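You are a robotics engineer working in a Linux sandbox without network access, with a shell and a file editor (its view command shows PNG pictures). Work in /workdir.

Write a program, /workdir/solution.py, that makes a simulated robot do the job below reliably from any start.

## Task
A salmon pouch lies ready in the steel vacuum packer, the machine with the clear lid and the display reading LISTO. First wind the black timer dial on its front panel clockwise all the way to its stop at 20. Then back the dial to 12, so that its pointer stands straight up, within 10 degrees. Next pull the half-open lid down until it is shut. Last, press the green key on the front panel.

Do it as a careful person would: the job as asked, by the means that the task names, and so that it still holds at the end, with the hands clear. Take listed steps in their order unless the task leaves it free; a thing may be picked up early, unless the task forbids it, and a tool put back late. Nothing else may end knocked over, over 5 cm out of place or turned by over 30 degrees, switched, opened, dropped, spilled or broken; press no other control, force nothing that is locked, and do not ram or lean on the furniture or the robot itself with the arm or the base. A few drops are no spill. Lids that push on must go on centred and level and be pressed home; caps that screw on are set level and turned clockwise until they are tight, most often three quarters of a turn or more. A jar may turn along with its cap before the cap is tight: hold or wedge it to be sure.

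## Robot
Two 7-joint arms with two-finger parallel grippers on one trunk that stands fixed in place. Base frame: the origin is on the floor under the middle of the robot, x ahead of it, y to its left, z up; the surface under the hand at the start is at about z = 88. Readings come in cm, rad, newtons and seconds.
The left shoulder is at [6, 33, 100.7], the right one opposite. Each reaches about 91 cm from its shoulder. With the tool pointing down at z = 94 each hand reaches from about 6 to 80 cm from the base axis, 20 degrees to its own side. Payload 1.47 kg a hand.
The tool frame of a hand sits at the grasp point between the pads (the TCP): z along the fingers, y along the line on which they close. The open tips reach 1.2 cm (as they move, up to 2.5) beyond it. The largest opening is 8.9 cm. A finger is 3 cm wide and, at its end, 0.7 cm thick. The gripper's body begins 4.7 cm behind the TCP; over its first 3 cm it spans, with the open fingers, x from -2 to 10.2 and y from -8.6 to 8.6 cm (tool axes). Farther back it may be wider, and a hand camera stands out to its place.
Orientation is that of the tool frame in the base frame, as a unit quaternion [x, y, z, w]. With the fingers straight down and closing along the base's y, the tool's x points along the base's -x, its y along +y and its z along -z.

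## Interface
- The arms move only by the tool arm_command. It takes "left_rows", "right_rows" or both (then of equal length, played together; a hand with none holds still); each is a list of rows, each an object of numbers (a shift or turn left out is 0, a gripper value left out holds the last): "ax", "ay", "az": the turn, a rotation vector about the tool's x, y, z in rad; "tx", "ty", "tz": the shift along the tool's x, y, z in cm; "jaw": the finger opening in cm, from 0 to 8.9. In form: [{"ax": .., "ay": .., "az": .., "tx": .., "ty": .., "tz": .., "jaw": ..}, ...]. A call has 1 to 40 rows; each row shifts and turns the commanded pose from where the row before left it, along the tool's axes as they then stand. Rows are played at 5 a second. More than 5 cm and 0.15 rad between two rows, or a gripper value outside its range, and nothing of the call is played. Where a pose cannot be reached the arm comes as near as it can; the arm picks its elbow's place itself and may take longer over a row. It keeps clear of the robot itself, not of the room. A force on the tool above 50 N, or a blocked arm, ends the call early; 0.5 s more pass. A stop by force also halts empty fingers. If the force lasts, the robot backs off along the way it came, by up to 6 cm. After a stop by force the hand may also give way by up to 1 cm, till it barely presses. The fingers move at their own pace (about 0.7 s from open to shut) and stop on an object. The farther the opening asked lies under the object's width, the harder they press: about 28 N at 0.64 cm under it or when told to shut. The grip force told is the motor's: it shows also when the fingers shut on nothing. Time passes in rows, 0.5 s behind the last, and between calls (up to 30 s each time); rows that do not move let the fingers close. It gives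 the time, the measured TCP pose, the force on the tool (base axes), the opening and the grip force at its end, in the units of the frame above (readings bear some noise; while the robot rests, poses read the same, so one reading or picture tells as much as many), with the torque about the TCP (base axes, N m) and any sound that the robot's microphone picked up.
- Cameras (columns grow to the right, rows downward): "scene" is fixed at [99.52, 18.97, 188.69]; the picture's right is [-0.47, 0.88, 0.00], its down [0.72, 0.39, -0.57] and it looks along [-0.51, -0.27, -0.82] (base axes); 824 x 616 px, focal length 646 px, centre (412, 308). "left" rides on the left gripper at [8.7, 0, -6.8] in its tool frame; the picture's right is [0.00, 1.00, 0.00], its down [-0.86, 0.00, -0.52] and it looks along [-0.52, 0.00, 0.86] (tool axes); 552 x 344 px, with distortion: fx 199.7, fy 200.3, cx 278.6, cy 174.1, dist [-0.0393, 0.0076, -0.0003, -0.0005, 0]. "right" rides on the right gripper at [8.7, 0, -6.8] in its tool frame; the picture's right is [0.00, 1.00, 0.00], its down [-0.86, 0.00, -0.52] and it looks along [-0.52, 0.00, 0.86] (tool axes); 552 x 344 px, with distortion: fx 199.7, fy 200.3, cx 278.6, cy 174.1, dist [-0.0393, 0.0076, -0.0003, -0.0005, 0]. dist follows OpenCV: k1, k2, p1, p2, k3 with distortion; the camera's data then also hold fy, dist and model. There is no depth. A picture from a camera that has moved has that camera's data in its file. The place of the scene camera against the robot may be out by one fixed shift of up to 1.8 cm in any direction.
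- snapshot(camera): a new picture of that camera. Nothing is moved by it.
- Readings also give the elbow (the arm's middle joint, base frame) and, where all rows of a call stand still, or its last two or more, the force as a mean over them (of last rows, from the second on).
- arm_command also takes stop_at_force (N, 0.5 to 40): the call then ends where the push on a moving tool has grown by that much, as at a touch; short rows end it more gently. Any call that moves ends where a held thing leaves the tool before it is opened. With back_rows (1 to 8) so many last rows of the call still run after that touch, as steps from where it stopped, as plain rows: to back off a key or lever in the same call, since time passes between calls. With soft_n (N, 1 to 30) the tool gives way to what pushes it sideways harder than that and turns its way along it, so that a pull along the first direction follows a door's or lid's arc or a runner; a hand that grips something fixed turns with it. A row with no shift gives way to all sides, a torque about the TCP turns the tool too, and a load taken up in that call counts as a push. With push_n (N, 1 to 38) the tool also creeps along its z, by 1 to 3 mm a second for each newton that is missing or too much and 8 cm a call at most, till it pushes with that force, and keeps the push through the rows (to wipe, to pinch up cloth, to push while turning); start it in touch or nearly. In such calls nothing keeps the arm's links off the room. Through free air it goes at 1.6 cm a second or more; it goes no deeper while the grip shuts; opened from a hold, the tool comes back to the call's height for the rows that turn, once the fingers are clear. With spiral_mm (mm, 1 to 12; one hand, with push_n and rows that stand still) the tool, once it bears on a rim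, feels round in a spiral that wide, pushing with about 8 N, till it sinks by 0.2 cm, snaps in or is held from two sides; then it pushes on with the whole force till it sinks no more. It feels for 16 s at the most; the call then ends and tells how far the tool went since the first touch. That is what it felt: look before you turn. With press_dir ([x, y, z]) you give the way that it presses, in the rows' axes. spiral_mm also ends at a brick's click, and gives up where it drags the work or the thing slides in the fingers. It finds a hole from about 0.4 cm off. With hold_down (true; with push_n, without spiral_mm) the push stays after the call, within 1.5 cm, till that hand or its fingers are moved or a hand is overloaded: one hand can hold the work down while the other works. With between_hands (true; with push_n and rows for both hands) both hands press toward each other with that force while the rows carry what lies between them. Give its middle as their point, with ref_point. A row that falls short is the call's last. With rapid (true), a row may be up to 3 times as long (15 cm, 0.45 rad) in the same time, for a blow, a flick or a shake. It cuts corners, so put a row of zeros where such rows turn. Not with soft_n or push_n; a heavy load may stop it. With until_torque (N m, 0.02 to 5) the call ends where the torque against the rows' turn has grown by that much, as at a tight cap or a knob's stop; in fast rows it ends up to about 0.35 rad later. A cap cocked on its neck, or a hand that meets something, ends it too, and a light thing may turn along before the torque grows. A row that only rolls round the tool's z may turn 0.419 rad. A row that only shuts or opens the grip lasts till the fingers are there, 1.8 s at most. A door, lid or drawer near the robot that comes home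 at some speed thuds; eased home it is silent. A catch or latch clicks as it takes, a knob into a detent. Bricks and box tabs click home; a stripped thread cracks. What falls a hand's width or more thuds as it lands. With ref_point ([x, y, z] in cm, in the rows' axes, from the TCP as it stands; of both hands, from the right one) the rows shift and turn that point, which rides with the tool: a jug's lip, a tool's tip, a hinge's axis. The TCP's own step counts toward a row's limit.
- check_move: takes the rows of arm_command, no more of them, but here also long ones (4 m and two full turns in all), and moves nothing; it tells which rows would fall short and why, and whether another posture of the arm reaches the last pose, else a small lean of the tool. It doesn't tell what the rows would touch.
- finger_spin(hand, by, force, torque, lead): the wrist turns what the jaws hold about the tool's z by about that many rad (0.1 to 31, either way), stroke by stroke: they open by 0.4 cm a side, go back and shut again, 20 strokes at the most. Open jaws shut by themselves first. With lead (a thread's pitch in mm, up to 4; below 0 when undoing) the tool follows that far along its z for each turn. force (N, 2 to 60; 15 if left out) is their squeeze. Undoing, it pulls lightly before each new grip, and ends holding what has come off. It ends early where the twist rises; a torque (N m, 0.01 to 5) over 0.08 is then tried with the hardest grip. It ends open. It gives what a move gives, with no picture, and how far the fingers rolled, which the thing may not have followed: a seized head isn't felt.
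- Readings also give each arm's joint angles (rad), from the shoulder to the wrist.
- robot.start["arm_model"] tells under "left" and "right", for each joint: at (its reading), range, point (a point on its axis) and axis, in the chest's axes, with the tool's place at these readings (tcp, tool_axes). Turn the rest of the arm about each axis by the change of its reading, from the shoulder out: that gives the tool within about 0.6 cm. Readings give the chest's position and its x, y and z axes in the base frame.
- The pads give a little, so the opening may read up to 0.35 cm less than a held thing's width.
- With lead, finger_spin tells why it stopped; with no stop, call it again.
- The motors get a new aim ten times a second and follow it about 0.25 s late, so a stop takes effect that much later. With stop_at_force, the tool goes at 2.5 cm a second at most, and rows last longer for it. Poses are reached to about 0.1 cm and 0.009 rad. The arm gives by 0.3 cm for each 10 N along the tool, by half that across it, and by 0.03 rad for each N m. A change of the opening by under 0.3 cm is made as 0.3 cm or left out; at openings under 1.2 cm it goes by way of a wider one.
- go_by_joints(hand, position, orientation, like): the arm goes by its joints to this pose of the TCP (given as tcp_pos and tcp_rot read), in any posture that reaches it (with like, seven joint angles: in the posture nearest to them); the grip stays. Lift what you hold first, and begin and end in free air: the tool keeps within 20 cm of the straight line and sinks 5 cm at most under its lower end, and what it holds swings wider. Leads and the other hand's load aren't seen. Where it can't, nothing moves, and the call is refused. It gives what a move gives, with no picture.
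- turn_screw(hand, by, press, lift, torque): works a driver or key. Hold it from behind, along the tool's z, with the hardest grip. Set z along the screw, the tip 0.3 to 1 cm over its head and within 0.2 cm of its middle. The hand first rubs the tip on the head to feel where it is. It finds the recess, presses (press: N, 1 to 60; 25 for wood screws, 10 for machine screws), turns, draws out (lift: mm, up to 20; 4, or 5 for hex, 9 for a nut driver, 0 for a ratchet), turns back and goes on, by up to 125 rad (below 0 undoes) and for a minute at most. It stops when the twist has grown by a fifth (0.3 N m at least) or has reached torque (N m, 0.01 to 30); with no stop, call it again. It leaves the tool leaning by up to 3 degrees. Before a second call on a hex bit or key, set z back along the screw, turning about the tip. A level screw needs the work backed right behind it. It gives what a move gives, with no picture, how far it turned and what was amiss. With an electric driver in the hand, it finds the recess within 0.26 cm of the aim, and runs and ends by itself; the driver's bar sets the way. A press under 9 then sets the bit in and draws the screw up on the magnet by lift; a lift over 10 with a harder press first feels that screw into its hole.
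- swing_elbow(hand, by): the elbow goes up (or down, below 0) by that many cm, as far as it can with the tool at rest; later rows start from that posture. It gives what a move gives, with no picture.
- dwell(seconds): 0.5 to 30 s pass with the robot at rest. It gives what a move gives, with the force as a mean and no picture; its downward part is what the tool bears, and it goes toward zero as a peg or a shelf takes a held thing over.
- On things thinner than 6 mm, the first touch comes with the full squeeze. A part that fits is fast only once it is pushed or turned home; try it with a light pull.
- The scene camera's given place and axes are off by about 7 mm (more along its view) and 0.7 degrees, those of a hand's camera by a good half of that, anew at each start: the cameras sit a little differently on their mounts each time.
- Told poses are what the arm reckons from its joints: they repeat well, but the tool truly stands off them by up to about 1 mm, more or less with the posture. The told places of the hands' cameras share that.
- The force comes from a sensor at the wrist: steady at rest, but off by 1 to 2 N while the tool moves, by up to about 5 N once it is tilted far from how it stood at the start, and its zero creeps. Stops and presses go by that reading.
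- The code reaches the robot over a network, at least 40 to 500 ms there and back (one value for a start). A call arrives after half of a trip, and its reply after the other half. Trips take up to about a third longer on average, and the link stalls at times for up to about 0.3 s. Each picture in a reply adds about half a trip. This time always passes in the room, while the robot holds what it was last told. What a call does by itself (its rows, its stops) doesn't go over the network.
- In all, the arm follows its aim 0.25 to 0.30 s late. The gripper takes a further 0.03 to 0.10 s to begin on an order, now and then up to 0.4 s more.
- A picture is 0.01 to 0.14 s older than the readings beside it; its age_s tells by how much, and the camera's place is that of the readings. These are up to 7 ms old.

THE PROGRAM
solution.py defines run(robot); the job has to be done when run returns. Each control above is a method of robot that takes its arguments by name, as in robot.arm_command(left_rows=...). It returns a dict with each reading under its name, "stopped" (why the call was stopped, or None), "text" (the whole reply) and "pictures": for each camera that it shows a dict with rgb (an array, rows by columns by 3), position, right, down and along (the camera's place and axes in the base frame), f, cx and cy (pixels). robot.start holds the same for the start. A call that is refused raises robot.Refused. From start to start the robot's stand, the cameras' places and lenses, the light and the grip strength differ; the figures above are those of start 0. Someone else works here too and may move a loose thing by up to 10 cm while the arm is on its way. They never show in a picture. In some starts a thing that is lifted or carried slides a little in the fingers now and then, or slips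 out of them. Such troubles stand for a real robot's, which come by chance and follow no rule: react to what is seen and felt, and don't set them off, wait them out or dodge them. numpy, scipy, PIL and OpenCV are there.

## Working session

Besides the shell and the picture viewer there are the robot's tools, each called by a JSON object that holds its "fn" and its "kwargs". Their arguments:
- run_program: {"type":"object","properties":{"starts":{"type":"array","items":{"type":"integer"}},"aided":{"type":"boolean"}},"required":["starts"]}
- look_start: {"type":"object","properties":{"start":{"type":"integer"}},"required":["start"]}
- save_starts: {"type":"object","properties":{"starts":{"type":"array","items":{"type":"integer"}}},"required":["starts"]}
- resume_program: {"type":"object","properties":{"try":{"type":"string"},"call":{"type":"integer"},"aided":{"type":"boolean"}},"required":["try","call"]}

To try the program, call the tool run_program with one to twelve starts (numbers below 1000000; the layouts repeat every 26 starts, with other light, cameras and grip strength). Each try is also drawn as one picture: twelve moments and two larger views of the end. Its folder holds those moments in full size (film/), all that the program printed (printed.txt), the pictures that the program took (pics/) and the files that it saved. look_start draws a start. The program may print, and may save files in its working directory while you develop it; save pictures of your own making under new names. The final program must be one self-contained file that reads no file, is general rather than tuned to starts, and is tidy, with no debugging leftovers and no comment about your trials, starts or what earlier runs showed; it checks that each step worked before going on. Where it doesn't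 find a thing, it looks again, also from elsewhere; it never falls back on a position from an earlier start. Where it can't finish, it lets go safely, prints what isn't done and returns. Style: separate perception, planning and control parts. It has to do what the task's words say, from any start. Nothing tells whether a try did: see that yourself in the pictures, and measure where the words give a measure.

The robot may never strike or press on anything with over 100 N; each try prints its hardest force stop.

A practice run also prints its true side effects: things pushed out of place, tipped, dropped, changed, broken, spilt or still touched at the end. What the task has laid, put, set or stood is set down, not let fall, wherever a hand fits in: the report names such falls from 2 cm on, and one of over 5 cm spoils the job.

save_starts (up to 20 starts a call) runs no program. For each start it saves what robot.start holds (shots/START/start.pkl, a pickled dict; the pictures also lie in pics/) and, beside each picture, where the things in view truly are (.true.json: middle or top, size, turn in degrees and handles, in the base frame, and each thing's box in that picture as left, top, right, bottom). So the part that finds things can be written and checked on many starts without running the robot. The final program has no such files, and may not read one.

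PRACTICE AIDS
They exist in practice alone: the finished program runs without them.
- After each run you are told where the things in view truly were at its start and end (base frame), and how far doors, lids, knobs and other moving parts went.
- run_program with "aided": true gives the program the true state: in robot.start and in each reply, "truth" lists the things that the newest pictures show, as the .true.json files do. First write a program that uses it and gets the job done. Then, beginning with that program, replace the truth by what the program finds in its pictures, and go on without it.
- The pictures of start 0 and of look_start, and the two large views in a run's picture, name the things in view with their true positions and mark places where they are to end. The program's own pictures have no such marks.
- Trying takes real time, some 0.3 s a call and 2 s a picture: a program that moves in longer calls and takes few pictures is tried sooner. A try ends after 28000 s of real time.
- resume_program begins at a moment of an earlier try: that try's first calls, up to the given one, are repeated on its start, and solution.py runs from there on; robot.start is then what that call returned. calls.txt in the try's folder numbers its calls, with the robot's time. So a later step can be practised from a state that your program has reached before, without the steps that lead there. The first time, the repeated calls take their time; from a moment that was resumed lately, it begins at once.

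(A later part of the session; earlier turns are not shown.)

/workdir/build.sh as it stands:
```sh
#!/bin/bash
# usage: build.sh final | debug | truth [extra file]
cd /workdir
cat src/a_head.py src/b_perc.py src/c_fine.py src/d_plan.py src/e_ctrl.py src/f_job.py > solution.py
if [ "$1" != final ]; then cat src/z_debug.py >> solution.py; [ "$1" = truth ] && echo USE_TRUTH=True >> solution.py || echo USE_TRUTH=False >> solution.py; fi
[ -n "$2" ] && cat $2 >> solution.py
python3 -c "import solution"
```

```bash
cd /workdir && ./build.sh final && wc solution.py && cat solution.py | head -420
```

```text
  925  4249 39588 solution.py
"""Work a vacuum packer: wind the timer to its stop, back it to 12, shut the lid, press the green key.

Parts: the packer's shape, perception, planning, control, and the job that ties them together.
Lengths are in cm, forces in N, torques in N m and angles in degrees.
"""
from dataclasses import dataclass

import cv2
import numpy as np
from scipy.ndimage import gaussian_filter, map_coordinates
from scipy.optimize import least_squares
from scipy.spatial.transform import Rotation


class Trouble(Exception):
    """A step could not be done."""


class OutOfReach(Trouble):
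    """The arm could not get to a pose from its present posture."""


# ---------------------------------------------------------------------------------------------
# The packer's shape
#
# Its frame has the origin where the dial's axis meets the front panel: x to the right as one
# faces the panel, y into the machine, z up. The dial's angle grows clockwise from "5".
# ---------------------------------------------------------------------------------------------

@dataclass(frozen=True)
class Patch:
    """A rectangle on the panel that is brighter (+1) or darker (-1) than the steel round it."""
    centre: tuple
    half: tuple
    sign: int


DIAL_PLATE = Patch((0.0, 0.23, 0.04), (4.28, 4.28), +1)
DISPLAY = Patch((15.0, 0.37, 1.51), (5.87, 1.98), -1)
GREEN_KEY = np.array([26.0, -1.0, 0.0])
COLOUR_MARKS = {"green": (26.0, -0.6, 0.2), "red": (32.5, -0.6, 0.2), "glow": (15.0, 0.2, 1.5)}
KEY_TRAVEL = 0.5

DIAL_FOOT_Y = -1.25
DIAL_FRONT_Y = -2.65
DIAL_BAR_WIDTH = 1.2
POINTER_SPAN = (0.4, 1.45)
DIAL_STOP = 180.0
DIAL_GOAL = 90.0

HINGE = np.array([15.0, 47.5, 14.7])
HANDLE_REACH = 51.5
HANDLE_RADIUS = 0.9
HANDLE_HALF_LENGTH = 6.5
LID_WIDEST = 60.0
LID_HALF_OPEN = 30.0


def handle_middle(lid_angle, reach=HANDLE_REACH):
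    angle = np.radians(lid_angle)
    return HINGE + reach * np.stack([0 * angle, -np.cos(angle), np.sin(angle)], axis=-1)


@dataclass(frozen=True)
class Packer:
    """Where the packer stands: its origin in the base frame and the heading of its y axis."""
    origin: np.ndarray
    heading: float

    @property
    def axes(self):
        c, s = np.cos(np.radians(self.heading)), np.sin(np.radians(self.heading))
        return np.array([[s, c, 0.0], [-c, s, 0.0], [0.0, 0.0, 1.0]])

    def to_base(self, points):
        return self.origin + np.asarray(points, float) @ self.axes.T

    def from_base(self, points):
        return (np.asarray(points, float) - self.origin) @ self.axes


# ---------------------------------------------------------------------------------------------
# Perception
# ---------------------------------------------------------------------------------------------

FINGERTIP_SLOPE = 0.09      # in a hand camera, the fingers show only below this slope of the ray
MOUNT_SPREAD = np.array([0.3, 0.3, 0.6, 0.007, 0.007, 0.007])     # its shift (cm) and turn (rad)


class View:
    """One picture with its camera."""

    def __init__(self, picture, on_hand):
        self.rgb = np.ascontiguousarray(picture["rgb"], dtype=np.uint8)
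        self.grey = self.rgb.astype(np.float32).mean(axis=2)
        self.on_hand = on_hand
        self.told_position = np.array(picture["position"], float)
        told_axes = np.array([picture["right"], picture["down"], picture["along"]], float).T
        self.told_axes = Rotation.from_matrix(told_axes).as_matrix()
        self.focal = np.array([picture["f"], picture.get("fy", picture["f"])], float)
        self.centre = np.array([picture["cx"], picture["cy"]], float)
        self.dist = np.array(picture.get("dist", np.zeros(5)), float)
        self.set_mount(np.zeros(6))

    def set_mount(self, mount):
        """Correct the told camera pose by a shift and a turn in the camera's own axes."""
        self.position = self.told_position + self.told_axes @ mount[:3]
        self.axes = self.told_axes @ Rotation.from_rotvec(mount[3:]).as_matrix()

    def slopes(self, points):
        local = (points - self.position) @ self.axes
        return local[..., :2] / np.maximum(local[..., 2:], 1e-3)

    def pixels(self, points):
        x, y = np.moveaxis(np.clip(self.slopes(points), -2.0, 2.0), -1, 0)
        k1, k2, p1, p2, k3 = self.dist
        r2 = x * x + y * y
        radial = 1 + r2 * (k1 + r2 * (k2 + r2 * k3))
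        u = x * radial + 2 * p1 * x * y + p2 * (r2 + 2 * x * x)
        v = y * radial + 2 * p2 * x * y + p1 * (r2 + 2 * y * y)
        return np.stack([u, v], axis=-1) * self.focal + self.centre

    def pixel_slopes(self, pixels):
        distorted = (np.asarray(pixels, float) - self.centre) / self.focal
        return cv2.undistortPoints(distorted.reshape(-1, 1, 2), np.eye(3), self.dist).reshape(-1, 2)

    def rays(self, slopes):
        rays = np.column_stack([slopes, np.ones(len(slopes))]) @ self.axes.T
        return rays / np.linalg.norm(rays, axis=1, keepdims=True)

    def shows(self, points):
        """Which points lie in the picture and clear of the fingers."""
        limit = np.array(self.grey.shape[::-1]) - 3
        pixels = self.pixels(points)
        inside = np.all((pixels > 2) & (pixels < limit), axis=-1)
        return inside & (self.slopes(points)[..., 1] < FINGERTIP_SLOPE) if self.on_hand else inside

    def brightness(self, points):
        u, v = np.moveaxis(self.pixels(points), -1, 0)
        return map_coordinates(self.grey, [v, u], order=1, mode="nearest")


def blob_middles(mask, merge):
    """Middles of the small blobs of a mask; parts up to `merge` pixels apart count as one."""
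    grown = cv2.dilate(mask.astype(np.uint8), np.ones((merge, merge), np.uint8))
    count, labels = cv2.connectedComponents(grown)
    owner = labels[rows, columns]
    area = np.bincount(owner, minlength=count)
    sums = np.column_stack([np.bincount(owner, columns, count), np.bincount(owner, rows, count)])
    keep = [i for i in np.argsort(-area) if 12 <= area[i] <= 5000][:12]
    return sums[keep] / area[keep, None]


def colour_rays(view):
    """Rays to whatever looks like the green key, the red key or the display's glowing letters."""
    hue, saturation, value = cv2.split(cv2.cvtColor(view.rgb, cv2.COLOR_RGB2HSV))
    dark_nearby = cv2.erode(value, np.ones((9, 9), np.uint8)) < 0.5 * value
    masks = {
        "green": ((hue >= 50) & (hue <= 80) & (saturation > 90) & (value > 45), 3),
        "red": (((hue <= 6) | (hue >= 172)) & (saturation > 140) & (value > 60), 3),
        "glow": ((hue >= 82) & (hue <= 100) & (saturation > 45) & (value > 150) & dark_nearby, 9),
    }
    middles = {name: blob_middles(*mask) for name, mask in masks.items()}
    return {name: view.rays(view.pixel_slopes(found)) for name, found in middles.items() if len(found)}


def ray_misses(points, start, rays):
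    """Vectors from each ray to each point, shaped (..., rays, 3)."""
    offsets = (points - start)[..., None, :]
    return offsets - np.maximum((offsets * rays).sum(axis=-1, keepdims=True), 0) * rays


def guess_packer(sightings):
    """Try each green blob at all distances and headings; keep what the other marks bear out best."""
    best_score, best = 0.0, None
    turned = [Packer(np.zeros(3), heading) for heading in np.arange(-180.0, 180.0, 5.0)]
    arms = {name: np.array([packer.to_base(mark) for packer in turned])
            for name, mark in COLOUR_MARKS.items()}
    inward = np.array([packer.axes[:, 1] for packer in turned])
    for view, rays in sightings:
        for ray in rays.get("green", []):
            keys = view.position + np.arange(15.0, 200.0)[:, None] * ray
            origins = keys[:, None] - arms["green"]
            score = np.zeros(origins.shape[:2])
            for other, other_rays in sightings:
                for name, found in other_rays.items():
                    misses = ray_misses(origins + arms[name], other.position, found)
                    spread = 1.5 if other.on_hand else 2.5
                    score += np.exp(-0.5 * (misses ** 2).sum(axis=-1).min(axis=-1) / spread ** 2)
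            score *= (origins * inward).sum(axis=-1) > 0        # the panel faces the robot
            far, turn = np.unravel_index(score.argmax(), score.shape)
            if score[far, turn] > best_score:
                best_score, best = score[far, turn], Packer(origins[far, turn], turned[turn].heading)
    return best


def find_packer(views):
    """The packer's rough place from its keys and display in several pictures, or None."""
    sightings = [(view, colour_rays(view)) for view in views]
    packer = guess_packer(sightings)
    if packer is None:
        return None
    matches = []
    for index, (view, rays) in enumerate(sightings):
        for name, found in rays.items():
            misses = ray_misses(packer.to_base(COLOUR_MARKS[name]), view.position, found)
            distances = np.linalg.norm(misses, axis=-1)
            if distances.min() < 4.0:
                matches.append((index, name, found[[distances.argmin()]]))
    names = [name for _, name, _ in matches]
    if len(matches) < 5 or names.count("green") < 2 or set(names) != set(COLOUR_MARKS):
        return None
    spreads = np.array([[0.6 if view.on_hand else 1.5] for view in views])

    def errors(unknowns):
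        trial, shifts = Packer(unknowns[:3], unknowns[3]), unknowns[4:].reshape(-1, 3)
        misses = [ray_misses(trial.to_base(COLOUR_MARKS[name]), views[index].position + shifts[index], ray)
                  / (1.0 if name == "glow" else 0.4) for index, name, ray in matches]
        return np.concatenate([np.ravel(misses), np.ravel(shifts / spreads)])

    start = np.concatenate([packer.origin, [packer.heading], np.zeros(3 * len(views))])
    fit = least_squares(errors, start, loss="soft_l1")
    return Packer(fit.x[:3], fit.x[3]) if fit.cost < 2.0 * len(matches) else None


GRID = 0.05                 # cell size of the straightened panel pictures


def panel_grid(centre, half_x, half_z):
    """A grid of points parallel to the panel, indexed [x, z]."""
    x, z = np.meshgrid(*(GRID * np.arange(-round(half / GRID), round(half / GRID) + 1)
                         for half in (half_x, half_z)), indexing="ij")
    return np.asarray(centre) + np.stack([x, 0 * x, z], axis=-1)


def peak_place(profile):
    """The fractional index of a profile's maximum, or None if that lies at an end."""
    i = int(profile.argmax())
    if i in (0, len(profile) - 1):
        return None
    before, top, after = profile[i - 1:i + 2]
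    return i + 0.5 * (before - after) / min(before - 2 * top + after, -1e-9)


def patch_outline(view, packer, patch, search=2.0):
    """Points on a patch's edges: rows of (ray slopes x, y; axis across the edge; its place; depth)."""
    grid = panel_grid(patch.centre, patch.half[0] + search + 0.5, patch.half[1] + search + 0.5)
    image = view.brightness(packer.to_base(grid))
    seen = view.shows(packer.to_base(grid))
    level = gaussian_filter(image, 6) + 10
    middle = np.array(image.shape) // 2
    half = np.round(np.array(patch.half) / GRID).astype(int)
    shifts = np.arange(-round(search / GRID), round(search / GRID) + 1)

    edges, score = [], 0.0
    for axis in (0, 1):
        slope = gaussian_filter(image, 2, order=(1 - axis, axis)) * seen
        for side in (-1, 1):
            rise = -side * patch.sign * slope
            edges.append((axis, side, rise))
            length = 2 * half[1 - axis] - 7
            strength = cv2.blur(rise / level, (length, 1) if axis == 0 else (1, length))
            at = middle + side * half * np.eye(2, dtype=int)[axis]
            score = score + np.sqrt(np.maximum(strength[np.ix_(at[0] + shifts, at[1] + shifts)], 0))
    middle = middle + shifts[list(np.unravel_index(score.argmax(), score.shape))]

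    outline = []
    for axis, side, rise in edges:
        rise, edge_grid, edge_seen = (np.moveaxis(a, axis, 0) for a in (rise, grid, seen))
        first = middle[axis] + side * half[axis] - 7
        for share in np.linspace(-0.75, 0.75, 6):
            along = middle[1 - axis] + round(share * half[1 - axis])
            window = np.s_[first:first + 15, along - 6:along + 7]
            profile = rise[window].mean(axis=1)
            peak = peak_place(profile)
            if peak is None or profile.max() < 1.5 or not edge_seen[window].all():
                continue
            point = edge_grid[first, along] + GRID * peak * np.eye(3)[2 * axis]
            place = patch.centre[2 * axis] + side * patch.half[axis]
            outline.append([*view.slopes(packer.to_base(point)), 2 * axis, place, patch.centre[1]])
    return np.array(outline).reshape(-1, 5)


def outline_misses(view, packer, outline):
    """How far each outline point lies off its edge, as an angle seen from the camera."""
    rays = view.rays(outline[:, :2]) @ packer.axes
    eye = packer.from_base(view.position)
    distance = (outline[:, 4] - eye[1]) / rays[:, 1]
    points = eye + distance[:, None] * rays
    return (points[np.arange(len(points)), outline[:, 2].astype(int)] - outline[:, 3]) / distance


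class PanelTracker:
    """Fits the packer's place and the hand camera's mounting error to pictures and touches."""

    def __init__(self, packer):
        self.packer = packer
        self.mount = np.zeros(6)
        self.records = []
        self.touches = []

    def add(self, view):
        """Take in a picture; False, with nothing changed, if the panel doesn't show as expected."""
        view.set_mount(self.mount)
        outline = np.vstack([patch_outline(view, self.packer, patch) for patch in (DIAL_PLATE, DISPLAY)])
        if len(outline) < 16:
            return False
        records = self.records + [(view, outline)]
        packer, mount = self.fit(records)
        view.set_mount(mount)
        agrees = np.mean(np.abs(outline_misses(view, packer, outline)) < 0.008) > 0.7
        agrees = agrees and np.all(np.abs(mount) < 5 * MOUNT_SPREAD)
        if agrees:
            self.records, self.packer, self.mount = records, packer, mount
        return bool(agrees)

    def add_touch(self, point, depth):
        """Take in a point of the base frame that was felt to lie at this y of the packer."""
        self.touches.append((point, depth))
        self.packer, self.mount = self.fit(self.records)

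    def fit(self, records):
        edge_spread, touch_spread = 0.0015, 0.07
        arm_spread = np.array([0.05, 0.05, 0.05, 0.001, 0.001, 0.001])

        def errors(unknowns):
            packer = Packer(unknowns[:3], unknowns[3])
            mount, wobbles = unknowns[4:10], unknowns[10:].reshape(-1, 6)
            felt = [(packer.from_base(point)[1] - depth) / touch_spread for point, depth in self.touches]
            parts = [mount, wobbles.ravel(), felt]
            for (view, outline), wobble in zip(records, wobbles):
                view.set_mount(mount * MOUNT_SPREAD + wobble * arm_spread)
                misses = outline_misses(view, packer, outline) / edge_spread
                parts.append(misses / (1 + (misses / 2) ** 2) ** 0.25)
            return np.concatenate(parts)

        start = np.concatenate([self.packer.origin, [self.packer.heading], self.mount / MOUNT_SPREAD,
                                np.zeros(6 * len(records))])
        found = least_squares(errors, start, method="lm").x
        return Packer(found[:3], found[3]), found[4:10] * MOUNT_SPREAD


def read_dial(view, packer):
    """The dial's angle from the white pointer on its bar, or None."""
    span = np.linspace(*POINTER_SPAN, 8)[:, None]
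    across = np.arange(-0.6, 0.61, 0.03)
    flank = 10

    def ridges(angle):
        c, s = np.cos(np.radians(angle)), np.sin(np.radians(angle))
        x, z = -c * span + s * across, s * span + c * across
        strip = view.brightness(packer.to_base(np.stack([x, 0 * x + DIAL_FRONT_Y, z], axis=-1)))
        return strip[:, flank:-flank] - np.maximum(strip[:, :-2 * flank], strip[:, 2 * flank:])

    if not view.shows(packer.to_base([0.0, DIAL_FRONT_Y, 0.0])):
        return None
    angles = np.arange(-30.0, 211.0, 2.0)
    scores = [np.sqrt(np.maximum(ridges(angle), 0)).mean(axis=0).max() ** 2 for angle in angles]
    if max(scores) < 25:
        return None
    angle = angles[np.argmax(scores)]
    for _ in range(2):
        ridge = np.maximum(ridges(angle), 1e-3)
        sideways = ridge ** 2 @ across[flank:-flank] / (ridge ** 2).sum(axis=1)
        angle += np.degrees(np.arctan(np.polyfit(span[:, 0], sideways, 1, w=ridge.max(axis=1))[0]))
    return float(angle)


def read_lid(view, packer):
    """The lid's angle from where its black handle shows on the arc about the hinge, or None."""
    angles = np.arange(-3.0, LID_WIDEST + 3, 0.05)
    along = np.linspace(-HANDLE_HALF_LENGTH, HANDLE_HALF_LENGTH, 15)[:, None] * [1.0, 0.0, 0.0]
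    middles = handle_middle(angles)
    sideways = np.cross(middles - packer.from_base(view.position), [1.0, 0.0, 0.0])
    sideways *= HANDLE_RADIUS / np.linalg.norm(sideways, axis=1, keepdims=True)
    steps = np.array([-1.5, -1.15, -0.85, -0.5, 0.0, 0.5, 0.85, 1.15, 1.5])[:, None, None]
    points = packer.to_base(middles[:, None, None] + steps * sideways[:, None, None] + along)
    seen = view.shows(points).all(axis=1)
    light = np.log(view.brightness(points) + 10)
    inside = light[:, 2:7].mean(axis=1)
    contrast = np.minimum(light[:, :2].mean(axis=1), light[:, 7:].mean(axis=1)) - inside
    score = (contrast * seen).sum(axis=1) / np.maximum(seen.sum(axis=1), 10)
    if score.max() < 0.4:
        return None
    near = np.abs(angles - angles[score.argmax()]) < 1.0
    return float(np.average(angles[near], weights=np.maximum(score[near] - 0.6 * score.max(), 0)))


def display_face(view, packer):
    """The display's lettering, straightened and scaled to zero mean and unit length."""
    grid = panel_grid(DISPLAY.centre, DISPLAY.half[0] - 0.5, DISPLAY.half[1] - 0.4)
    face = gaussian_filter(view.brightness(packer.to_base(grid)), 2).ravel()
    return (face - face.mean()) / (np.linalg.norm(face - face.mean()) + 1e-9)


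# ---------------------------------------------------------------------------------------------
# Planning
# ---------------------------------------------------------------------------------------------

TIP_LENGTH = 2.45           # of nearly shut fingers, beyond the TCP
JAW_WIDE = 8.9
JAW_FOR_DIAL = 2.7
JAW_FOR_HANDLE = 4.4
HANDLE_LEAD = 0.6           # the held handle lies this far beyond the TCP
HANDLE_PITCH = 14.0         # a hand that points up keeps its wrist bent, away from the straight posture
STEEPEST_TO_LID = 40.0      # against the lid's plane; any steeper and a finger meets the lid's edge


@dataclass(frozen=True)
class Pose:
    """A pose of the TCP in the base frame; the columns of `axes` are the tool's x, y and z."""
    position: np.ndarray
    axes: np.ndarray

    def ahead(self, distance):
        return Pose(self.position + distance * self.axes[:, 2], self.axes)

    def gap_to(self, other):
        turn = Rotation.from_matrix(self.axes.T @ other.axes).magnitude()
```

```bash
cd /workdir && sed -n 420,925p solution.py; python -m pyflakes solution.py 2>&1 | head; awk 'length>110' solution.py
```

```text
        turn = Rotation.from_matrix(self.axes.T @ other.axes).magnitude()
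        return np.linalg.norm(other.position - self.position), np.degrees(turn)


def facing(packer, point, pitch=0.0, roll=0.0):
    """Fingers toward the panel and camera on top, then pitched up and rolled clockwise."""
    level = packer.axes @ np.array([[0.0, 1.0, 0.0], [0.0, 0.0, 1.0], [1.0, 0.0, 0.0]])
    turn = Rotation.from_euler("YZ", [pitch, roll], degrees=True).as_matrix()
    return Pose(packer.to_base(point), level @ turn)


def overview_pose(packer, sideways=0.0, higher=0.0):
    return facing(packer, [HINGE[0] + sideways, -24.0, 8.0 + higher])


def clear_pose(packer, pose):
    """The same pose, drawn far enough from the panel for the hand to turn freely."""
    x, y, z = packer.from_base(pose.position)
    return Pose(packer.to_base([x, min(y, -28.0), max(z, 8.0)]), pose.axes)


def dial_pose(packer, dial_angle, tips_y):
    """On the dial's axis, with the jaws across its bar and the camera on the pointer's side."""
    return facing(packer, [0.0, tips_y - TIP_LENGTH, 0.0], roll=dial_angle - 90.0)


def dial_angle_in_hand(packer, pose):
    right, _, up = pose.axes[:, 0] @ packer.axes
    return 90.0 + np.degrees(np.arctan2(right, up))


def lid_view_pose(packer, lid_angle):
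    """Well in front of the handle and a little under it, so that it shows above the fingers."""
    pitch = 0.4 * lid_angle
    return facing(packer, [HINGE[0], -24.0, handle_middle(lid_angle)[2] - 6.7 - 0.2 * pitch], pitch)


def handle_pose(packer, lid_angle):
    pitch = min(HANDLE_PITCH, STEEPEST_TO_LID - lid_angle)
    return facing(packer, handle_middle(lid_angle), pitch, -90.0).ahead(-HANDLE_LEAD)


def lid_angle_in_hand(packer, pose):
    _, inward, up = packer.from_base(pose.ahead(HANDLE_LEAD).position) - HINGE
    return np.degrees(np.arctan2(up, -inward))


def key_pose(packer, gap):
    return facing(packer, GREEN_KEY).ahead(-TIP_LENGTH - gap)


def rows_between(start, goal, step=3.0, turn=7.0):
    """Rows along the straight way from one pose to another, each at most `step` and `turn`."""
    distance, angle = start.gap_to(goal)
    count = int(max(1, np.ceil(distance / step), np.ceil(angle / turn)))
    twist = Rotation.from_matrix(start.axes.T @ goal.axes).as_rotvec() / count
    shift = (goal.position - start.position) / count
    rows, axes = [], start.axes
    for _ in range(count):
        rows.append(dict(zip(("tx", "ty", "tz", "ax", "ay", "az"), map(float, [*shift @ axes, *twist]))))
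        axes = axes @ Rotation.from_rotvec(twist).as_matrix()
    return rows


def roll_rows(angle, turn):
    count = int(max(1, np.ceil(abs(angle) / turn)))
    return [{"az": float(np.radians(angle) / count)} for _ in range(count)]


def raising_pose(start, goal):
    """A pose on the way from fingers down to a level hand.

    Passing it turns the camera from behind the hand round by the right, where the last joint has room.
    """
    forward = goal.axes[:, 2]
    heading = np.degrees(np.arctan2(forward[1], forward[0]))
    position = 0.3 * start.position + 0.7 * goal.position
    position[2] = max(start.position[2] - 4.0, goal.position[2])
    return facing(Packer(position, max(heading - 15.0, -90.0)), np.zeros(3), pitch=-45.0)


def twin_posture(joints):
    """Other angles of the three shoulder joints that leave the whole arm where it is."""
    return np.array([joints[0] - np.pi, -joints[1], joints[2] + np.pi, *joints[3:]])


def search_poses(start):
    """Poses near the start from which the hand's camera looks round the room."""
    stands = (((16.0, -16.0, -6.0), -40.0), ((20.0, -6.0, -10.0), -30.0),
              ((12.0, -24.0, -6.0), -65.0), ((20.0, -8.0, -6.0), 0.0))
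    return [facing(Packer(start.position + shift, heading), np.zeros(3), pitch=-5.0)
            for shift, heading in stands]


# ---------------------------------------------------------------------------------------------
# Control
# ---------------------------------------------------------------------------------------------

ARM_GIVE = np.array([0.015, 0.015, 0.03])       # cm per N, along the tool's axes
MOST_ROWS = 40
UPPER_ARM = 29.0
UPRIGHT_ARM = 0.38          # rad at the second joint; from here the shoulder turns over in little room


def take_view(robot, camera):
    return View(robot.snapshot(camera=camera)["pictures"][camera], on_hand=camera != "scene")


class Hand:
    """The left hand: its moves and its senses."""

    def __init__(self, robot):
        self.robot = robot
        self.reading = robot.start
        self.home, self.home_posture = self.pose, self.posture
        self.force_zero = np.zeros(3)

    @property
    def pose(self):
        return Pose(np.array(self.reading["left_tcp_pos"], float),
                    Rotation.from_quat(self.reading["left_tcp_rot"]).as_matrix())

    @property
    def posture(self):
        return np.array(self.reading["left_joint angles"], float)

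    @property
    def tips(self):
        return self.pose.ahead(TIP_LENGTH).position

    @property
    def width(self):
        return self.reading["left_grip_width"]

    @property
    def force(self):
        return np.array(self.reading["left_force"], float) - self.force_zero

    @property
    def stopped(self):
        return bool(self.reading.get("stopped"))

    @property
    def clicked(self):
        return "click" in str(self.reading.get("heard"))

    def zero_force(self):
        self.force_zero = np.array(self.reading["left_force"], float)

    def play(self, rows, **options):
        for first in range(0, len(rows), MOST_ROWS):
            self.reading = self.robot.arm_command(left_rows=rows[first:first + MOST_ROWS], **options)
            if self.stopped:
                break

    def set_jaw(self, opening):
        self.play([{"jaw": opening}])

    def try_move(self, goal, jaw=None, within=2.0):
        """Go straight through free air toward a pose; True if the hand got there."""
        def arrived():
            distance, angle = self.pose.gap_to(goal)
            return distance <= within and angle <= 2.0 and (jaw is None or abs(self.width - jaw) < 0.3)

        for _ in range(3):
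            if arrived():
                break
            rows = rows_between(self.pose, goal)
            if jaw is not None:
                rows[0]["jaw"] = jaw
            self.play(rows)
            if self.stopped:
                raise Trouble(f"the arm was stopped on its way ({self.reading['stopped']})")
        return arrived()

    def move(self, goal, jaw=None, within=2.0):
        if self.pose.axes[2, 2] < -0.9:
            self.try_move(raising_pose(self.pose, goal))
        if not self.try_move(goal, jaw, within):
            raise OutOfReach("a pose is out of the arm's reach")

    def withdraw(self, distance):
        """Draw straight back; most of the way is enough."""
        start = self.pose
        self.try_move(start.ahead(-distance), within=1.0)
        if start.gap_to(self.pose)[0] < 0.6 * distance:
            raise OutOfReach("the arm can't draw back")

    def go_by_joints(self, goal, posture):
        """Go to a pose in a given posture; True if the arm did end in that posture."""
        try:
            self.reading = self.robot.go_by_joints(
                hand="left", position=goal.position.tolist(), like=posture.tolist(),
                orientation=Rotation.from_matrix(goal.axes).as_quat().tolist())
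        except self.robot.Refused:
            return False
        return np.abs(self.posture - posture).max() < 1.0

    def go_home(self):
        """Return to the first pose and posture, which undoes a twisted arm."""
        self.go_by_joints(self.home, self.home_posture)

    def turn_shoulder_over(self):
        """Take the twin posture in which the first joint has room for reaching across to the right."""
        if self.posture[1] > 0:
            return
        elbow_height = self.reading["left_elbow"][2]
        for _ in range(3):
            rise = UPPER_ARM * (np.cos(UPRIGHT_ARM) - np.cos(self.posture[1]))
            if rise > 0.5:
                self.reading = self.robot.swing_elbow(hand="left", by=float(0.85 * rise))
        pose, posture = self.pose, self.posture
        if not self.go_by_joints(pose, twin_posture(posture)):
            self.go_by_joints(pose, posture)
        drop = elbow_height - self.reading["left_elbow"][2]
        if drop < -1.0:
            self.reading = self.robot.swing_elbow(hand="left", by=float(drop))

    def creep(self, goal, force, step):
        """Go slowly toward a pose; True if something was met on the way."""
        self.play(rows_between(self.pose, goal, step), stop_at_force=force)
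        return self.stopped

    def yielding(self, rows, axes=(1.0, 1.0, 1.0)):
        """The rows with a shift added that takes off the force now felt along the given tool axes."""
        shift = np.clip(0.7 * ARM_GIVE * axes * (self.force @ self.pose.axes), -0.5, 0.5)
        first = dict(rows[0])
        for name, amount in zip(("tx", "ty", "tz"), shift):
            first[name] = first.get(name, 0.0) + float(amount)
        return [first] + rows[1:]

    def grip(self):
        """Shut the jaws and centre them on what they hold."""
        self.set_jaw(0.0)
        for _ in range(3):
            if np.linalg.norm(self.force) > 4.0:
                self.play(self.yielding([{}, {"tz": 0.0}]))

    def check_hold(self, thickness, what):
        if not -0.5 < self.width - thickness < 0.35:
            raise Trouble(f"{what} is not between the fingers")


# ---------------------------------------------------------------------------------------------
# The job
# ---------------------------------------------------------------------------------------------

ATTEMPTS = 3
DIAL_VIEW_Y = -10.0
DIAL_TOLERANCE = 5.0
SHUT_ANGLE = 0.6
SAME_DISPLAY = 0.75         # two pictures of the same lettering are at least this much alike


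class Job:
    """Each step checks its own result, raises Trouble if that is wrong, and may then be tried anew."""

    def __init__(self, robot):
        self.robot = robot
        self.hand = Hand(robot)
        self.tracker = None
        self.jaw_to_let_go = None       # set while the fingers are round the dial or the handle
        self.lid_angle = LID_HALF_OPEN  # where to look for the handle first
        self.idle_display = None

    @property
    def packer(self):
        return self.tracker.packer

    def look(self):
        """A new picture from the hand, which also refines the packer's place."""
        view = take_view(self.robot, "left")
        self.tracker.add(view)
        view.set_mount(self.tracker.mount)
        return view

    def let_go(self):
        if self.jaw_to_let_go is not None:
            self.hand.set_jaw(self.jaw_to_let_go)
            self.hand.withdraw(8.0)
            self.jaw_to_let_go = None

    def stand_back(self, untwist):
        """Let go and get clear of the packer, ready for another attempt."""
        self.let_go()
        if self.tracker is None:
            return
        self.hand.try_move(clear_pose(self.packer, self.hand.pose))
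        if untwist:
            self.hand.go_home()
        self.hand.move(overview_pose(self.packer), JAW_WIDE)
        self.hand.turn_shoulder_over()

    # Finding the packer

    def search(self):
        """The packer's rough place and the pictures that gave it; looks round if need be."""
        views = [take_view(self.robot, camera) for camera in ("scene", "left", "right")]
        packer = find_packer(views)
        for pose in search_poses(self.hand.home):
            if packer is not None:
                break
            self.hand.move(pose)
            views = [take_view(self.robot, "scene"), *views[1:], take_view(self.robot, "left")]
            packer = find_packer(views)
        if packer is None:
            raise Trouble("its panel is nowhere to be seen")
        return packer, views

    def survey(self):
        packer, views = self.search()
        for sideways, higher in ((0.0, 0.0), (-6.0, -2.0), (4.0, 4.0)):
            self.hand.move(overview_pose(packer, sideways, higher))
            views.append(take_view(self.robot, "left"))
            packer = find_packer(views) or packer
            tracker = PanelTracker(packer)
            if tracker.add(views[-1]):
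                self.tracker = tracker
                break
        else:
            raise Trouble("the dial and the display can't be made out")
        self.hand.turn_shoulder_over()
        # Pictures at different rolls tell the camera's mounting error from the dial's place.
        self.hand.move(dial_pose(self.packer, 170.0, DIAL_VIEW_Y), JAW_FOR_DIAL)
        self.look()
        return f"its dial is at {self.packer.origin.round(1)}"

    # The dial

    def look_at_dial(self, expected):
        for angle, tips_y in ((expected, DIAL_VIEW_Y), (90.0, DIAL_VIEW_Y + 2), (45.0, DIAL_VIEW_Y - 2)):
            self.hand.move(dial_pose(self.packer, angle, tips_y), JAW_FOR_DIAL, within=0.5)
            found = read_dial(self.look(), self.packer)
            if found is not None:
                return float(np.clip(found, 0.0, DIAL_STOP))
        raise Trouble("the dial's pointer can't be made out")

    def dial_in_hand(self):
        return dial_angle_in_hand(self.packer, self.hand.pose)

    def grip_dial(self):
        """Slide the fingers along the dial's bar till they touch its foot, ease off and shut them."""
        angle = self.look_at_dial(self.look_at_dial(90.0))
        self.hand.move(dial_pose(self.packer, angle, DIAL_FRONT_Y - 1.3), within=0.25)
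        self.hand.zero_force()
        self.jaw_to_let_go = JAW_FOR_DIAL
        if not self.hand.creep(dial_pose(self.packer, angle, DIAL_FOOT_Y + 1.5), force=5.0, step=0.15):
            raise Trouble("the fingers didn't meet the dial")
        foot = self.hand.tips
        self.hand.play([{"tz": -0.3}])
        self.hand.grip()
        self.hand.check_hold(DIAL_BAR_WIDTH, "the dial")
        self.tracker.add_touch(foot, DIAL_FOOT_Y)

    def turn_dial(self, goal):
        """Roll the held dial to an angle, in short runs between which the hand centres itself."""
        for _ in range(10):
            rest = goal - self.dial_in_hand()
            if abs(rest) < 1.0:
                return
            self.hand.play(self.hand.yielding(roll_rows(np.clip(rest, -32.0, 32.0), 6.5)), until_torque=0.8)
            self.hand.check_hold(DIAL_BAR_WIDTH, "the dial")
        raise (Trouble if self.hand.stopped else OutOfReach)("the dial doesn't turn far enough")

    def wind_dial(self):
        """Turn the dial nearly to its stop, then on slowly till it resists twice at the same angle."""
        self.grip_dial()
        self.turn_dial(DIAL_STOP - 6.0)
        stalled_at = -np.inf
        for torque in (0.3, 0.45, 0.6, 0.75):
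            self.hand.play(roll_rows(DIAL_STOP + 8.0 - self.dial_in_hand(), 0.7), until_torque=torque)
            self.hand.check_hold(DIAL_BAR_WIDTH, "the dial")
            angle = self.dial_in_hand()
            if not self.hand.stopped:
                break
            if DIAL_STOP - 3.0 < angle < stalled_at + 1.0:
                return f"the stop was felt at {angle:.0f} degrees"
            stalled_at = angle
        raise Trouble("its stop wasn't felt")

    def set_dial(self):
        if self.jaw_to_let_go is None:
            self.grip_dial()
        self.turn_dial(DIAL_GOAL)
        self.let_go()
        lean = self.look_at_dial(DIAL_GOAL) - DIAL_GOAL
        if abs(lean) > DIAL_TOLERANCE:
            raise Trouble(f"the pointer leans by {lean:.0f} degrees")
        return f"the pointer is {abs(lean):.1f} degrees off upright"

    # The lid

    def look_at_lid(self):
        for expected in (self.lid_angle, 0.0, 20.0, 40.0):
            self.hand.move(lid_view_pose(self.packer, expected))
            found = read_lid(self.look(), self.packer)
            if found is not None:
                self.lid_angle = max(found, 0.0)
                return
        raise Trouble("its handle can't be made out")

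    def grip_handle(self):
        self.hand.move(handle_pose(self.packer, self.lid_angle).ahead(-9.0), JAW_FOR_HANDLE, within=0.5)
        closer = read_lid(self.look(), self.packer)
        goal = handle_pose(self.packer, self.lid_angle if closer is None else closer)
        self.hand.move(goal.ahead(-4.5), within=0.4)
        self.hand.zero_force()
        self.jaw_to_let_go = JAW_FOR_HANDLE
        if self.hand.creep(goal, force=5.0, step=0.5):
            raise Trouble("the fingers met something short of the handle")
        self.hand.grip()
        self.hand.check_hold(2 * HANDLE_RADIUS, "the handle")

    def pull_lid(self):
        """Lead the held handle down its arc, then ease the lid onto its seat."""
        self.lid_angle = lid_angle_in_hand(self.packer, self.hand.pose)
        while self.lid_angle > 1.5:
            lower = max(self.lid_angle - 6.0, 1.5)
            start, goal = (handle_pose(self.packer, angle) for angle in (self.lid_angle, lower))
            self.hand.play(self.hand.yielding(rows_between(start, goal, step=1.0), axes=(1.0, 0.0, 0.7)))
            if self.hand.stopped:
                raise Trouble("it is blocked")
            if self.hand.pose.gap_to(goal)[0] > 2.0:
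                raise OutOfReach("the arm can't follow it")
            self.hand.check_hold(2 * HANDLE_RADIUS, "the handle")
            self.lid_angle = lower
        for _ in range(3):
            down = Pose(self.hand.pose.position - [0.0, 0.0, 3.2], self.hand.pose.axes)
            met = self.hand.creep(down, force=8.0, step=0.12)
            if met and lid_angle_in_hand(self.packer, self.hand.pose) < 0.3:
                break
        self.lid_angle = 0.0

    def shut_lid(self):
        self.look_at_lid()
        if self.lid_angle > SHUT_ANGLE:
            self.grip_handle()
            self.pull_lid()
            self.let_go()
            self.look_at_lid()
        if self.lid_angle > SHUT_ANGLE:
            raise Trouble(f"it is still open by {self.lid_angle:.1f} degrees")
        return f"it stands at {self.lid_angle:.1f} degrees"

    # The key

    def display_has_changed(self):
        """Compare the display with what it showed before the key was first touched."""
        self.hand.move(overview_pose(self.packer), JAW_WIDE)
        face = display_face(self.look(), self.packer)
        if self.idle_display is None:
            self.idle_display = face
        return face @ self.idle_display < SAME_DISPLAY

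    def push_key(self):
        """Push with shut fingers, harder only if the key hasn't clicked, and on to its bottom."""
        self.hand.move(key_pose(self.packer, 7.0), jaw=0.0)
        self.look()
        self.hand.move(key_pose(self.packer, 1.2), within=0.4)
        for force in (8.0, 16.0, 28.0):
            depth = KEY_TRAVEL + 0.7 + ARM_GIVE[2] * force
            self.hand.creep(key_pose(self.packer, -depth), force, step=0.12)
            clicked = self.hand.clicked
            if np.abs(self.packer.from_base(self.hand.tips) - GREEN_KEY)[::2].max() > 1.0 and not clicked:
                raise OutOfReach("the fingers stray from the key")
            self.hand.play([{"tz": 0.25}])
            if clicked or self.hand.clicked:
                break
        self.hand.withdraw(5.0)

    def press_key(self):
        if not self.display_has_changed():
            self.push_key()
            if not self.display_has_changed():
                raise Trouble("the display still reads as before")
        return "the display has changed"


def carry_out(job, name, step):
    """Try a step a few times, standing back after each failure; True once it has worked."""
    for _ in range(ATTEMPTS):
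        try:
            print(f"Done: {name} ({step()})")
            return True
        except (Trouble, job.robot.Refused) as trouble:
            print(f"Could not {name}: {trouble}")
            twisted = isinstance(trouble, OutOfReach)
        try:
            job.stand_back(untwist=twisted)
        except (Trouble, job.robot.Refused) as trouble:
            print(f"Could not stand back: {trouble}")
            break
    return False


def run(robot):
    job = Job(robot)
    steps = [("find the packer", job.survey),
             ("wind the dial to its stop", job.wind_dial),
             ("back the dial to 12", job.set_dial),
             ("shut the lid", job.shut_lid),
             ("press the green key", job.press_key)]
    for index, (name, step) in enumerate(steps):
        if not carry_out(job, name, step):
            print("Not done: " + "; ".join(name for name, _ in steps[index:]))
            return
python3.13: No module named pyflakes
```

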